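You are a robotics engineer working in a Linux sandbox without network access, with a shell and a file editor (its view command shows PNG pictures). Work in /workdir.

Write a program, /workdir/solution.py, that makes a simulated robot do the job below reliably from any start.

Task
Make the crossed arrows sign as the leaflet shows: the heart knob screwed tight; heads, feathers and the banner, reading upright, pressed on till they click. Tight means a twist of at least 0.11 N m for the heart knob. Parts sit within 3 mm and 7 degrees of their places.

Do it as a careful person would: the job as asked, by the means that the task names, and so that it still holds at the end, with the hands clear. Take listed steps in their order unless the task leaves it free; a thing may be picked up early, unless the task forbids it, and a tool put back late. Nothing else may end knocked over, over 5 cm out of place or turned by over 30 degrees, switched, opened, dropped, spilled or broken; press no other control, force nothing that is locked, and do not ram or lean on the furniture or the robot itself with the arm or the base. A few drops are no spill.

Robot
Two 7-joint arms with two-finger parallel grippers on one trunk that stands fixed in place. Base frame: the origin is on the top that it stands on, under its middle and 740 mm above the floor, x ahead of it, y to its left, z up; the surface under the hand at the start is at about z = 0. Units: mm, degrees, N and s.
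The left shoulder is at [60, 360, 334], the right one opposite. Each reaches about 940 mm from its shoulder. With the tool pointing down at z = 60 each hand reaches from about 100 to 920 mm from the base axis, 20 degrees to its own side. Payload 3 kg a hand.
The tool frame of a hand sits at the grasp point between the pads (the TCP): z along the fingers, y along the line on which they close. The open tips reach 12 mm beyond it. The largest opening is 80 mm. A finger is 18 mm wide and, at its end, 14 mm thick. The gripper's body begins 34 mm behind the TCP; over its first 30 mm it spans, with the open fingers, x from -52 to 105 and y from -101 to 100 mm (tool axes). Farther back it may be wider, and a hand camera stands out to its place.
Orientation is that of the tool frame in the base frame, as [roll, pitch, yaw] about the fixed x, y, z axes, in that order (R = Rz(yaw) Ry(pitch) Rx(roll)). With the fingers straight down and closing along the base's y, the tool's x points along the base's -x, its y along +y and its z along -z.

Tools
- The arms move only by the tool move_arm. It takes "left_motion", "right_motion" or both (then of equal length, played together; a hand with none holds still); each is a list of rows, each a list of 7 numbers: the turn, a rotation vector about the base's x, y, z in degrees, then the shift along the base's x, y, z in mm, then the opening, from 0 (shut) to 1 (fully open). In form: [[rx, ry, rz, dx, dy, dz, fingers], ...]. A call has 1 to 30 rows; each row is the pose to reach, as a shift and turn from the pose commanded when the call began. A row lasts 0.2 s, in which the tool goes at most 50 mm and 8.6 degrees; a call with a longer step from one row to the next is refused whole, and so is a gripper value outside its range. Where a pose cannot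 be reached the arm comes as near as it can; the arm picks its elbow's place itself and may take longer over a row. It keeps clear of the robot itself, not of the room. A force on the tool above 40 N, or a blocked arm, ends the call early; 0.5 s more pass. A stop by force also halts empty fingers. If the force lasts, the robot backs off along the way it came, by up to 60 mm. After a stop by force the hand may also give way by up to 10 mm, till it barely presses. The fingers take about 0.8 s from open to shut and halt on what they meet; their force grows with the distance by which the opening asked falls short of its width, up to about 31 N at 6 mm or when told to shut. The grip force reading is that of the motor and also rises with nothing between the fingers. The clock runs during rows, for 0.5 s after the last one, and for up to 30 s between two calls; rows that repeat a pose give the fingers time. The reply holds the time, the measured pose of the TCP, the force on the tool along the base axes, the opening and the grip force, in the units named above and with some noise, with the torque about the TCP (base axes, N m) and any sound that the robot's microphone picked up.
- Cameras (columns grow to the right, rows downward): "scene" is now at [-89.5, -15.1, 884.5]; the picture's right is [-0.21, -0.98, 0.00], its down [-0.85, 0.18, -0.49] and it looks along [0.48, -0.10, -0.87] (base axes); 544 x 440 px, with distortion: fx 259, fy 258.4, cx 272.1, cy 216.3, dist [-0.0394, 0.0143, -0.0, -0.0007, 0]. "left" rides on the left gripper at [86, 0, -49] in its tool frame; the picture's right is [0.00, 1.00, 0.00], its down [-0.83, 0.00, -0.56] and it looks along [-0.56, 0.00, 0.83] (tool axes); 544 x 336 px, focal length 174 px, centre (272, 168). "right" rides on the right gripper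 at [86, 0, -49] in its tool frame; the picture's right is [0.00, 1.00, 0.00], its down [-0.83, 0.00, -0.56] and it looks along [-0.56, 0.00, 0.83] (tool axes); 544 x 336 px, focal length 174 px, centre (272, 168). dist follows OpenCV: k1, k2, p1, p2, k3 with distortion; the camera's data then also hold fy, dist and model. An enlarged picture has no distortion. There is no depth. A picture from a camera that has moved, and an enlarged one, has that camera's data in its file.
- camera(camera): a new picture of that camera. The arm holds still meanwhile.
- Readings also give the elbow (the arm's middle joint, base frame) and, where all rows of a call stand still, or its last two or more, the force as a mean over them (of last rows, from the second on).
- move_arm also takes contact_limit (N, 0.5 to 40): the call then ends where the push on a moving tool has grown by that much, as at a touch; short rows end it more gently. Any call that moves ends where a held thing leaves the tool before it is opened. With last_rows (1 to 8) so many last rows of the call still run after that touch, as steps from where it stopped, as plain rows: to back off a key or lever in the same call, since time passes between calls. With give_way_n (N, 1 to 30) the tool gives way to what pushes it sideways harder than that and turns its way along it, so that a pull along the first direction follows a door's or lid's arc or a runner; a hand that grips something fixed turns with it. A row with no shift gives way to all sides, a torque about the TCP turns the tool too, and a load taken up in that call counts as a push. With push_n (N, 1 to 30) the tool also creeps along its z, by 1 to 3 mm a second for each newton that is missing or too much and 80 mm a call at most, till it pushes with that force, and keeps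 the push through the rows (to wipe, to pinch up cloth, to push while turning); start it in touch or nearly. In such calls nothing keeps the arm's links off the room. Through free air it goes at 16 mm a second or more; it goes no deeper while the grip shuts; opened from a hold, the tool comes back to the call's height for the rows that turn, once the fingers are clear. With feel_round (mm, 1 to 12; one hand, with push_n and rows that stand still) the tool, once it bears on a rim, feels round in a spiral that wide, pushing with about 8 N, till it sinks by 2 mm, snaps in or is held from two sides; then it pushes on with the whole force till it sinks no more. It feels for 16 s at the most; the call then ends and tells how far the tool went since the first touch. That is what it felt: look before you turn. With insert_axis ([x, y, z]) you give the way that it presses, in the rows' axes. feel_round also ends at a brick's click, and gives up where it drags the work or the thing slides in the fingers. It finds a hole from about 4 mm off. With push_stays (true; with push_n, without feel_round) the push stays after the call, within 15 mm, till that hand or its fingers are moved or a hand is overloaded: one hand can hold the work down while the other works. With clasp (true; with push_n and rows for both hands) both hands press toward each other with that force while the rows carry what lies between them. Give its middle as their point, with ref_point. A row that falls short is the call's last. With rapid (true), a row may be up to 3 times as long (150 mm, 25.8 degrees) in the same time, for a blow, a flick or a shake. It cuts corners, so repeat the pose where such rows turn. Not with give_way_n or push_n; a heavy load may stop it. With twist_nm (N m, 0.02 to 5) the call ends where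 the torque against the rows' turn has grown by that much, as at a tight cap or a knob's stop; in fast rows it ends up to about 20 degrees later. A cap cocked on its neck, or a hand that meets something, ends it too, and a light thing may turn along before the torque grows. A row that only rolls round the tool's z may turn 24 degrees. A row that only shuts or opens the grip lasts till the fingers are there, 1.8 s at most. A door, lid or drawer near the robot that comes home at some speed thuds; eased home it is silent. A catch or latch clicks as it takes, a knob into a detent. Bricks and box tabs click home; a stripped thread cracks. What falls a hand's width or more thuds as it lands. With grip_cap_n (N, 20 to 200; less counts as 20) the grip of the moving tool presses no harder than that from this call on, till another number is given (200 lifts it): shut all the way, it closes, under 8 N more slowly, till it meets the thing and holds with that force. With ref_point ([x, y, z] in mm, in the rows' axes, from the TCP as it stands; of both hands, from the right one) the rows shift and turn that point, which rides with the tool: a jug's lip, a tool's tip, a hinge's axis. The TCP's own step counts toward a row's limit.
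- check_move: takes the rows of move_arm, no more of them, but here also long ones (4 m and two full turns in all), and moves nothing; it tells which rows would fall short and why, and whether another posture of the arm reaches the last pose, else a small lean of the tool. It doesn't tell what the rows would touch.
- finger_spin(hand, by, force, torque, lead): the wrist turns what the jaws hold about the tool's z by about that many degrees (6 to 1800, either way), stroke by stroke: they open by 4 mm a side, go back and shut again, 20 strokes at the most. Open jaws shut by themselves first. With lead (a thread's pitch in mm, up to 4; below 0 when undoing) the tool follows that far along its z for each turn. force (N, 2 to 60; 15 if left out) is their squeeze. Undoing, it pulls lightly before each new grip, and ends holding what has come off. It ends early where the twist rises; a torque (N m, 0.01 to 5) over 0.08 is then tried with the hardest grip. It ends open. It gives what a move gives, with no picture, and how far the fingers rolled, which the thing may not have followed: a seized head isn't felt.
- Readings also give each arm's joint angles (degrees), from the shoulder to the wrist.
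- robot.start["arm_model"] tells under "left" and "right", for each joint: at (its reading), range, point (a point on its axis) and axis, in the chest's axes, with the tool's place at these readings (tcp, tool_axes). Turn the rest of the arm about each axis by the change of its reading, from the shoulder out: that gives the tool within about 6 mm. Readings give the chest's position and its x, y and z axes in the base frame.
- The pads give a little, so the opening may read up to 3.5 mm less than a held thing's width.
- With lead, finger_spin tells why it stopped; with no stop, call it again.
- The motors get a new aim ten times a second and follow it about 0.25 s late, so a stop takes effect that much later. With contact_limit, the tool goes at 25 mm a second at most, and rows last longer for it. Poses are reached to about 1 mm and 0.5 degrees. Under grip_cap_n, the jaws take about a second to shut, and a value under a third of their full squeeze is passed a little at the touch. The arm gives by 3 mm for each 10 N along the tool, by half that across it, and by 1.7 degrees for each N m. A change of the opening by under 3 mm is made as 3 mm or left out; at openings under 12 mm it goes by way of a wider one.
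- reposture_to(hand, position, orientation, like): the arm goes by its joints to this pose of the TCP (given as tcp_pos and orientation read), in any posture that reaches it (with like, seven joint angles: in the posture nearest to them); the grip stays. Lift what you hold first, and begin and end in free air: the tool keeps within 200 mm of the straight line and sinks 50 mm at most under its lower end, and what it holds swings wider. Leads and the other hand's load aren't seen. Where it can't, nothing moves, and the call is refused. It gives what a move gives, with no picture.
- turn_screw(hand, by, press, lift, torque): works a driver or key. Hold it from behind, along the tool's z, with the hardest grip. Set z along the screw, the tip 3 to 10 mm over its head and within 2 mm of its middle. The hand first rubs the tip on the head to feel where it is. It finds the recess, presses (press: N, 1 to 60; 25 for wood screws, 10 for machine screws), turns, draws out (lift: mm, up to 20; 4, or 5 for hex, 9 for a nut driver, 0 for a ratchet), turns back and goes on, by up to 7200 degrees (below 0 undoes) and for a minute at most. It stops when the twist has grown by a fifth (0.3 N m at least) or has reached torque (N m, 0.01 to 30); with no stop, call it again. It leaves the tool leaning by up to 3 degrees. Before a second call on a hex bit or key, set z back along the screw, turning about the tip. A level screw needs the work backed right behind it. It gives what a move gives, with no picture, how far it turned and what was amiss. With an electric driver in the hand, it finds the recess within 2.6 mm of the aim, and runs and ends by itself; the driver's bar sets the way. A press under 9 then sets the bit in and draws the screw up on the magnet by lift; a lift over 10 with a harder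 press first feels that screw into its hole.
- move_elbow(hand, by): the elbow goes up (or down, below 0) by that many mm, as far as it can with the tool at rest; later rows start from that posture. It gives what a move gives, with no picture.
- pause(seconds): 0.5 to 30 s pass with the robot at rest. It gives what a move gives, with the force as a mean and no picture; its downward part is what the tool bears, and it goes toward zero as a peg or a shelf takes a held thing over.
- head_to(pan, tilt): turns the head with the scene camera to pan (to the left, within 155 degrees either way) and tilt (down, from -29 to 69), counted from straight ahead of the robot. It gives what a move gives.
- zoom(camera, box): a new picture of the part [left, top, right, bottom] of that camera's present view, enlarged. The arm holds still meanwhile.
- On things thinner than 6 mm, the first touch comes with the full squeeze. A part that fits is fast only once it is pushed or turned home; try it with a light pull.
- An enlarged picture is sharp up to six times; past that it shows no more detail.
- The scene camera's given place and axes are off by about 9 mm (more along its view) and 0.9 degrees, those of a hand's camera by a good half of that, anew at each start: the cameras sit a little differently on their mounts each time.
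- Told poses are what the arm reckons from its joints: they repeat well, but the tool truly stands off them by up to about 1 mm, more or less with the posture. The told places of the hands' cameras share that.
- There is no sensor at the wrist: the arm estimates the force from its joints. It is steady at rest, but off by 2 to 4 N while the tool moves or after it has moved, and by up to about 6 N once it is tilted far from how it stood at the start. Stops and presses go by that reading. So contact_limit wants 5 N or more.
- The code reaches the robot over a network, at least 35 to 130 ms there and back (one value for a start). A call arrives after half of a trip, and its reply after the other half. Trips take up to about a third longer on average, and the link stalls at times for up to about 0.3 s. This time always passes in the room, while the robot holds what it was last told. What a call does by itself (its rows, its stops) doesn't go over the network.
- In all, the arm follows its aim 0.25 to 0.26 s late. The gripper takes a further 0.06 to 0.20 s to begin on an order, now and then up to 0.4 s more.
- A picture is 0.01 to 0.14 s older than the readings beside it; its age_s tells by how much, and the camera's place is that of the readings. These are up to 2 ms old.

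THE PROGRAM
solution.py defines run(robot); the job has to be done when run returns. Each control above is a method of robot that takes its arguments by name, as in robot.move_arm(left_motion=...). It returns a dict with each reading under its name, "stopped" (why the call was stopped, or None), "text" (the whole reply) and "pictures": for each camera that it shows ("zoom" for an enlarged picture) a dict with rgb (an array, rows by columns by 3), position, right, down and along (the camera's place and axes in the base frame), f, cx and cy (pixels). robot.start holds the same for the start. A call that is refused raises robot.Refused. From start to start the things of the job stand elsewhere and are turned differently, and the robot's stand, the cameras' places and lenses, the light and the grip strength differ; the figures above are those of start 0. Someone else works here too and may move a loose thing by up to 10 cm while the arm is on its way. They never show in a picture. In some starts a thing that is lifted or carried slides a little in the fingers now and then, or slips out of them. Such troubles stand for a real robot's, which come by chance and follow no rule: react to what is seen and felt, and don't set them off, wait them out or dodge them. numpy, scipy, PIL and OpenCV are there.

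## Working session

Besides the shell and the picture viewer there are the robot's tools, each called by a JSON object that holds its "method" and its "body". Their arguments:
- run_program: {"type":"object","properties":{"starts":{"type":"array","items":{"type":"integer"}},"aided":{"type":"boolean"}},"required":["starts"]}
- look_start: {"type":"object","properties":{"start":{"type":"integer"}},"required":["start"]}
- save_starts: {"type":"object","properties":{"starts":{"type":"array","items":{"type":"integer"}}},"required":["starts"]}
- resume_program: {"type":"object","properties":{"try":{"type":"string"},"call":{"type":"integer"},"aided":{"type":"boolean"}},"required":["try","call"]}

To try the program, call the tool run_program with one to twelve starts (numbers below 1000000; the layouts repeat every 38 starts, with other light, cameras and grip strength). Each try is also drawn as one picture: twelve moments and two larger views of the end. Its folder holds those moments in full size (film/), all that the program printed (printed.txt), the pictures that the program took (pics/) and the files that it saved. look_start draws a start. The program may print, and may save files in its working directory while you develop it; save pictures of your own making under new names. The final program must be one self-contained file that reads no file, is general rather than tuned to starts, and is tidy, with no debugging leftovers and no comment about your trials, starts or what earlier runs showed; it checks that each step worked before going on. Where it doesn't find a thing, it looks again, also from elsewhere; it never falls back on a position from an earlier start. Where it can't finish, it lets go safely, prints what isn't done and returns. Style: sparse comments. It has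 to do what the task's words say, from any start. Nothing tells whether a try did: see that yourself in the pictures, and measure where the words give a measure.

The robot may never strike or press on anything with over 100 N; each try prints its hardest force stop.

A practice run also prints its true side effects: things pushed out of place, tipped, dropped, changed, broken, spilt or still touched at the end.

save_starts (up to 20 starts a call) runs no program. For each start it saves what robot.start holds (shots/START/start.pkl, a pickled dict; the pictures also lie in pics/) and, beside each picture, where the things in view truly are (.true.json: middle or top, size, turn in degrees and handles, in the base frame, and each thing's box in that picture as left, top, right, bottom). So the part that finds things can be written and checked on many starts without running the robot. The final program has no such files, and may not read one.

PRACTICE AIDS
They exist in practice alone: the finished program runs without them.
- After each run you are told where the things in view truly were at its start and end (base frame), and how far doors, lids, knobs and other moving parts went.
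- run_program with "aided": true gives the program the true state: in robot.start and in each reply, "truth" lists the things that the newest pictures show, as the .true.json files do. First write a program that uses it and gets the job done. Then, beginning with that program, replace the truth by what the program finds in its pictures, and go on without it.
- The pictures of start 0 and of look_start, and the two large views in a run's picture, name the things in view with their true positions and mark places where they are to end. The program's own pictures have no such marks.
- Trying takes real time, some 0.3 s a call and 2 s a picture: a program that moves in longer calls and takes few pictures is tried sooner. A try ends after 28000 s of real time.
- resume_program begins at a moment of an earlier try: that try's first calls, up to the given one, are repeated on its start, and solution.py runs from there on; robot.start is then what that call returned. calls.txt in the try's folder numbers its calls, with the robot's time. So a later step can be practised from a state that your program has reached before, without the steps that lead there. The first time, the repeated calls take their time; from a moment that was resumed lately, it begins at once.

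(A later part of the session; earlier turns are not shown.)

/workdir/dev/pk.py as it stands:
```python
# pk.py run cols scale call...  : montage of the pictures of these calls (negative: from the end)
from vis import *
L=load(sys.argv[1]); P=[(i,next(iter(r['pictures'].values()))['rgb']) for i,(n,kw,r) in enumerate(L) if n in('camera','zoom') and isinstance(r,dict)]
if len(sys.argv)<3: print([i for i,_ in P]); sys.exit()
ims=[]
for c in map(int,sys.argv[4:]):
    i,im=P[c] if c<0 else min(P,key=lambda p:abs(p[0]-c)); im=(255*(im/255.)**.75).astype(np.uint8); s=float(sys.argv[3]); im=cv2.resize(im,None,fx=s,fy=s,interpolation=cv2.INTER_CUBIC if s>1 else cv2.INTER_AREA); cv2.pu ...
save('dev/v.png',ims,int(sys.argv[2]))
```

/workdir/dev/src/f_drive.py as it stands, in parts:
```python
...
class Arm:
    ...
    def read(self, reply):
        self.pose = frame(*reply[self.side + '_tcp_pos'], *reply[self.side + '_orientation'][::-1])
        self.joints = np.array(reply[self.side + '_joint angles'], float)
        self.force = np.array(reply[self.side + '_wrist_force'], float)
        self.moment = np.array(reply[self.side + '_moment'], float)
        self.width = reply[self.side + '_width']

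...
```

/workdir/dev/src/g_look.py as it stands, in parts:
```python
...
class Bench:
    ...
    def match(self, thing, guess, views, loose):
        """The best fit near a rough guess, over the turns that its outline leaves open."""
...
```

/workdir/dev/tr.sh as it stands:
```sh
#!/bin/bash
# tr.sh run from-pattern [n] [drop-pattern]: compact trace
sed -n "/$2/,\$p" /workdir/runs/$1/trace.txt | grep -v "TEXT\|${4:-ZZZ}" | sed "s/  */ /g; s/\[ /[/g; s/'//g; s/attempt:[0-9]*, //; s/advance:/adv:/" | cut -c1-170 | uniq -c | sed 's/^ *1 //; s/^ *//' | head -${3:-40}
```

View /workdir/dev/v.png

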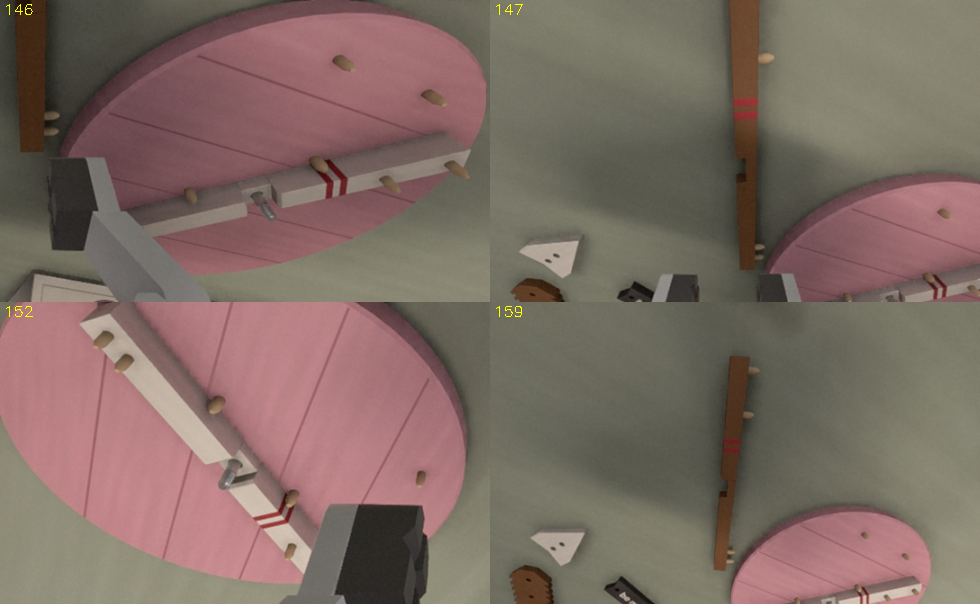

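```bash
cd /workdir; cat > dev/t65.py <<'E'
import glob,re,numpy as np,collections
R=collections.defaultdict(list)
for d in sorted(glob.glob('/workdir/runs/03[3-9]*')+glob.glob('/workdir/runs/04*')):
    try: t=open(d+'/trace.txt').read().splitlines()
    except: continue
    name=None;last=None
    for l in t:
        m=re.match(r'\s+grip (.*) (left|right) (\d+)',l)
        if m: name=m.group(1); gi=m.group(3)
        m=re.match(r'\s+held \[(.*)\] (.*)',l)
        if m: last=np.array(m.group(1).split(),float)
        m=re.match(r'\s+short (\S+)',l)
        if m and last is not None: R[name.split()[-1] if 'shaft' not in name else name].append((*last,float(m.group(1)),d[-12:],gi)); last=None
for k,v in R.items():
    a=np.array([x[:7] for x in v],float); print(k,len(a),'mean',a.mean(0).round(2),'sd',a.std(0).round(2))
    for x in v:
        if abs(x[3])>1.2 or x[6]>(2.5 if 'shaft' in k or k=='knob' else 6): print('    ',np.array(x[:7]),x[7:])
E
python3 dev/t65.py; grep -n "held" -B1 runs/036_start69/trace.txt | sed -n 8,12p; python3 dev/pk.py 036_start69 2 0.9 92 96 99 100
```

```text
white shaft 35 mean [ 0.2   0.28 -0.15 -0.1  -0.07  0.11  3.74] sd [1.19 0.62 0.8  0.73 1.18 0.34 6.85]
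     [ 3.    1.2  -0.5   0.2  -3.    0.7  22.44] ('/033_start80', '14')
     [ 3.3  1.4 -0.4  0.6 -3.3  0.6 22.1] ('/033_start80', '14')
     [ 3.1   1.6  -0.5   0.9  -3.2   0.5  22.37] ('/033_start80', '14')
     [-1.   -0.3  -0.6  -1.7   2.2  -0.7   3.08] ('/033_start98', '0')
     [-1.1  -0.1  -2.8  -2.    2.3  -0.6  14.81] ('/033_start98', '0')
     [-1.   -0.2  -2.7  -2.    2.   -0.5   1.23] ('/033_start98', '0')
     [-0.3   0.2  -0.2  -0.2   0.3  -0.1  14.13] ('/034_start91', '14')
     [ 0.3  -0.4   0.7  -2.2  -0.4   0.1   1.12] ('/034_start95', '0')
     [-0.2  -0.3   0.9   0.3  -0.1   0.1  14.03] ('/036_start58', '14')
brown shaft 29 mean [-0.1   0.05 -0.52 -0.23  0.07  0.16  1.13] sd [0.5  0.62 0.72 1.07 0.61 0.31 2.19]
     [-0.    1.1  -0.1   1.5   0.2  -0.6   0.56] ('/033_start98', '21')
     [0.4  0.4  0.4  2.3  0.2  0.1  1.19] ('/034_start95', '7')
     [ 0.7  -1.    0.3  -3.1   0.1   0.3   7.69] ('/036_start69', '7')
     [ 0.4  -0.5  -0.1  -2.8  -0.    0.6   7.29] ('/036_start69', '7')
     [ 0.3  -0.7   0.   -2.6  -0.1   0.6   7.55] ('/036_start69', '7')
knob 26 mean [ 0.33  0.13 -0.85 -0.14  0.1   0.16  0.02] sd [0.71 0.67 0.85 0.31 0.31 0.52 0.49]
head 50 mean [ 0.52  0.21 -1.22 -0.02  0.62  0.06  2.37] sd [0.83 0.47 1.08 0.19 1.16 0.41 2.91]
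     [ 0.6   0.   -5.5  -0.2   4.2   0.2   7.01] ('/033_start98', '0')
     [ 0.9   0.1  -0.9  -0.2  -0.1  -0.7   7.75] ('034_start117', '0')
     [ 2.1   0.3  -1.9   0.2   1.9  -0.    7.84] ('034_start117', '0')
     [ 1.4   0.3  -0.8  -0.1  -0.2   0.2   8.62] ('034_start118', '0')
     [-0.2   0.3  -1.2  -0.4  -0.3  -0.3   8.37] ('034_start132', '0')
     [ 1.6   0.1  -1.2  -0.   -0.    0.3   7.89] ('036_start155', '0')
     [ 0.7  -0.3  -1.3  -0.1   0.    0.1   7.82] ('036_start186', '0')
     [ 1.3  0.6 -0.7 -0.4  0.4  0.9  9. ] ('/036_start51', '7')
     [ 1.8   0.8  -0.7  -0.3   0.2   0.8   8.92] ('/036_start51', '7')
     [ 1.4   0.2  -4.5  -0.2   3.9  -0.2   7.77] ('/036_start75', '0')
feather 44 mean [-0.22  0.23 -1.03 -0.02 -0.44  0.17  0.99] sd [0.59 0.54 0.89 0.14 1.17 0.24 0.35]
banner 24 mean [-0.23  0.32 -1.35 -0.03  0.13  0.09  1.96] sd [0.92 0.46 0.85 0.29 0.78 0.53 2.89]
     [ 0.2   0.3  -0.2  -0.   -0.5   0.2   8.97] ('036_start163', '0')
     [ 1.2   0.4  -1.7   0.2  -0.5   0.3   8.45] ('/036_start57', '0')
     [ 1.2   0.7  -1.4   0.2  -0.8   0.2   8.09] ('/036_start57', '0')
     [ 1.5   0.3  -1.2   0.4  -0.9   0.5   7.84] ('/036_start57', '0')
25:      held [-0.2 -1.1 -0.1 -2.7  0.1  0.4] 0.94
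--
27-    off [-1.  -2.2 19.4 -2.8 -0.1  0.4]
28:      held [ 0.7 -1.   0.3 -3.1  0.1  0.3] 0.94
--
```

View /workdir/dev/v.png

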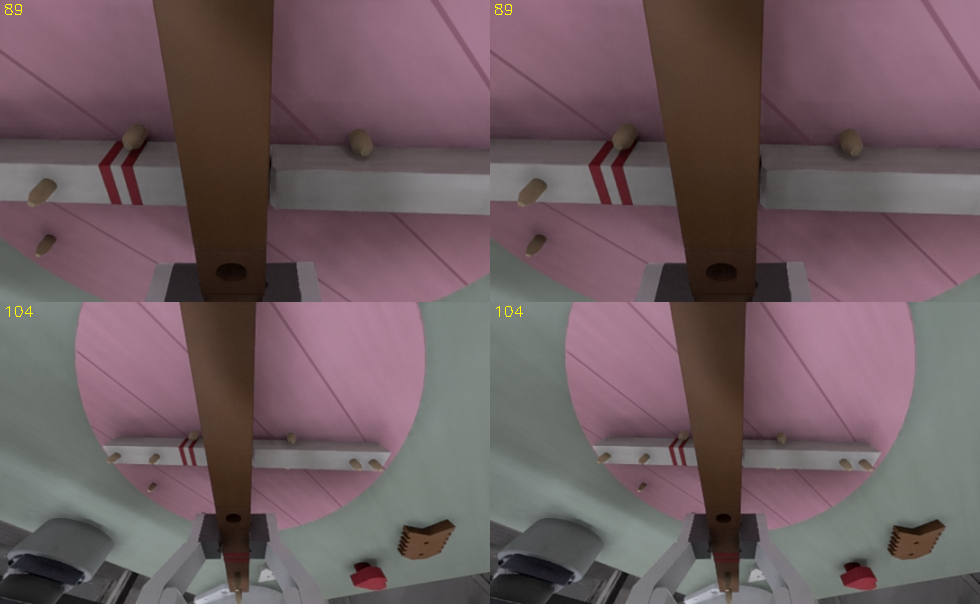

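```bash
cd /workdir; dev/tr.sh 036_start186 "== brown feather" 32; python3 dev/pk.py 036_start186 2 0.9 609 610 633 634
```

```text
== brown feather call 583
saw brown feather [140.7 -613.4 0. 0. 0. -22.2] 0.95 0.98
fit brown feather [0.9 0.1 -0.9 -0. -0.1 0. ] 0.99
grip brown feather right 0 43.0 [-0. 0.2 -0.2 -0.1 0.1 -0. ] [0.5 -0.5 0.6] [-78. 24. 21. 153. 121. -10. -157.]
fit sign [1.6 -1.3 -0.6 -0.1 -0. 0.1] 0.83
held [0.7 -0.6 -4.2 -0.3 -3.6 0.1] 0.98
fit sign [-0.1 -0.1 -0.5 -0.1 -0. 0.1] 0.81
fit brown shaft [1.1 0.3 -0. 0. 0. -0.4] 0.7
off [1.9 -1.1 14.7 -0.3 -3.6 0.5]
held [0.4 -0.6 -4. -0.3 -3.8 0.1] 0.97
fit sign [1.5 -0.3 0.1 -0.2 -0.1 -0.3] 0.46
fit brown shaft [0.1 -0. -0.1 -0. -0. -0. ] 0.05
Setback: the seat of the brown feather is not to be seen.
at 610 [adv:1922, attach:1642, line_up:1613]
saw brown feather [281.4 -162. 0. 0. 0. -87.6] 0.96 0.99
fit brown feather [-2.9 4.3 -0. 0. 0. 5.5] 0.34
Setback: the brown feather no longer lies as it did.
at 634 [adv:1919, take:1519]
saw brown feather [345.3 -195.4 0. 0. 0. -77. ] 0.93 0.97
saw brown feather [345.5 -195.2 0. 0. 0. -77. ] 0.94 0.98
fit brown feather [-0.3 -0.4 -0.6 0. 0. -0. ] 0.99
grip brown feather left 7 43.0 [0.2 -0.1 -0.1 0.1 0. -0.1] [-0.1 -0.9 1.3] [51. 44. 12. 106. -16. 32. -184.]
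fit sign [-1.8 2.1 -0.3 0. 0. -0.2] 0.77
held [-0.7 0.5 -1.1 -0.1 0. 0.2] 0.95
fit sign [-0.1 -0.1 -0.2 0. 0.1 -0. ] 0.86
fit brown shaft [0.2 0.9 0.2 -0. 0. 0.4] 0.89
off [-4. 0.2 18. 0. 0. 0.1]
held [-0.7 0.6 -1.3 -0.1 -0. 0.2] 0.94
fit sign [0.1 -0.2 -0.3 0.1 0.1 0. ] 0.84
fit brown shaft [0.2 0.2 0. -0. 0. 0.3] 0.87
off [0. 0.2 -0.1 -0. -0. -0.2]
short 0.62 [1. -0.5 2.2] [0. 0.1 -0.1 -0. 0. 0.2] 90.9
```

View /workdir/dev/v.png

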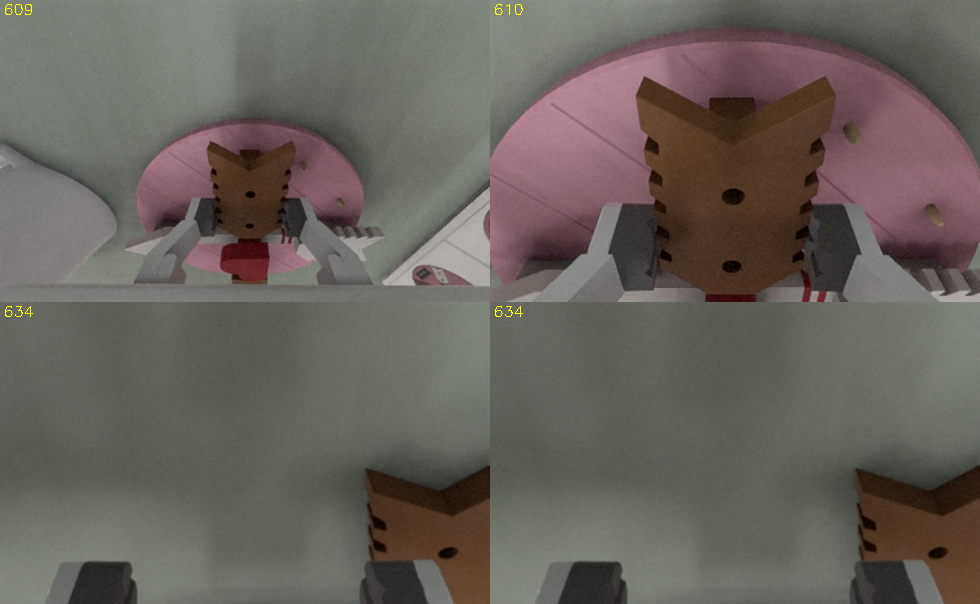

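```bash
cd /workdir; cp -r dev/src dev/src_036; grep -n "strides\|in SHAFTS\|\.shape is thing.shape\|tilt" dev/src/*.py | cut -c1-170
```

```text
dev/src/a_geom.py:16:Grip = namedtuple('Grip', 'pose width tilt mounts')
dev/src/a_geom.py:28:def tool(x=0.0, y=0.0, z=0.0, yaw=0.0, tilt=0.0):
dev/src/a_geom.py:29:    """Fingers down, the camera looking toward yaw; a positive tilt turns the camera downward."""
dev/src/a_geom.py:30:    return frame(x, y, z, yaw, tilt) @ np.diag([-1.0, 1.0, -1.0, 1.0])
dev/src/d_find.py:74:    turns = [0] if shape is SIGN else np.arange(0, 180, 3) if shape in SHAFTS else np.arange(0, 360, 10)
dev/src/f_drive.py:4:def strides(a, b):
dev/src/f_drive.py:62:            joints = joints[(strides(joints, near) < stride).any(1)]
dev/src/f_drive.py:73:            step = np.zeros((len(joints), 1)) if before is None else strides(joints, before) / stride
dev/src/g_look.py:11:    Grips are given as (x, y, turn, height of what the fingertips stay above). Spare ones and tilted ones
dev/src/g_look.py:21:        for (x, y, yaw, floor), half_turn, tilt in itertools.product([*grips, *spare], (0, 180), TILTS):
dev/src/g_look.py:24:            height = floor + 2 + tip_depth(0 if shape is KNOB else tilt)
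dev/src/g_look.py:25:            pose = level @ tool(0, (across.min() + across.max()) / 2, height, 0, tilt)
dev/src/g_look.py:26:            self.grips.append(Grip(pose, np.ptp(across) + 0.6, tilt, (x, y, yaw, floor) in grips and not tilt))
dev/src/g_look.py:39:def tip_depth(tilt):
dev/src/g_look.py:41:    return 12 * np.cos(np.radians(tilt)) + 9 * np.sin(np.radians(abs(tilt)))
dev/src/g_look.py:103:        if thing.shape in SHAFTS:
dev/src/g_look.py:111:        taken = [other.pose[:2, 3] for other in self.assembly() if other is not thing and other.shape is thing.shape]
dev/src/g_look.py:149:        turns = range(0, 360, 60) if shape is KNOB else (0, 180) if shape in SHAFTS else (0,)
dev/src/g_look.py:186:        self.robot.head_to(pan=-15, tilt=62)
dev/src/h_job.py:45:        """Whether a tilted hand hangs low over something."""
dev/src/h_job.py:61:        if grip.tilt or lift > (5 if part.shape.height < 12 else 9):
dev/src/h_job.py:75:            candidates.append((cost + arm.handicap + abs(grip.tilt) / 15 + norm(grip.pose[:2, 3]) / 40 + 0.5 * (not grip.mounts), arm, i, T))
dev/src/h_job.py:162:            for arm, yaw, tilt in itertools.product(self.arms, range(0, 360, 45), (0, -27, 20, 48)):
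dev/src/h_job.py:163:                hand = tool(0, 0, 2.5 + tip_depth(tilt), yaw, tilt)
dev/src/h_job.py:169:                    cost = arm.ease(*arm.ascent(way[0], LOOK)[::-1], *way) + arm.handicap + abs(tilt) / 15
dev/src/h_job.py:334:        for x, y in [(0, 0), *arc(0, 0, radius, n=int(4.5 * radius) * (part.shape not in SHAFTS))]:
dev/src/h_job.py:358:            arm.push(8 if part.shape in SHAFTS else 30)
dev/src/h_job.py:360:        part.done = arm.clicks > clicks and part.shape not in SHAFTS
dev/src/h_job.py:373:        if part.shape in SHAFTS:
dev/src/h_job.py:397:            arm.push(10 if part.shape in SHAFTS else 32, 3)
dev/src/h_job.py:400:            part.done = part.shape not in SHAFTS and (arm.clicks > clicks or proud < 0.3)
dev/src/h_job.py:406:            part.placed = part.shape not in SHAFTS or sum(part.doubts.values()) < 3
dev/src/h_job.py:544:        shafts = [(part.shape, part.colour, part.seat) for part in self.parts if part.shape in SHAFTS]
dev/src/h_job.py:619:            astray = strides(like[None], arm.joints)[0, 0] > 50
dev/src/h_job.py:675:        unseen = [part for part in self.parts if part.done and part.shape not in SHAFTS]
```

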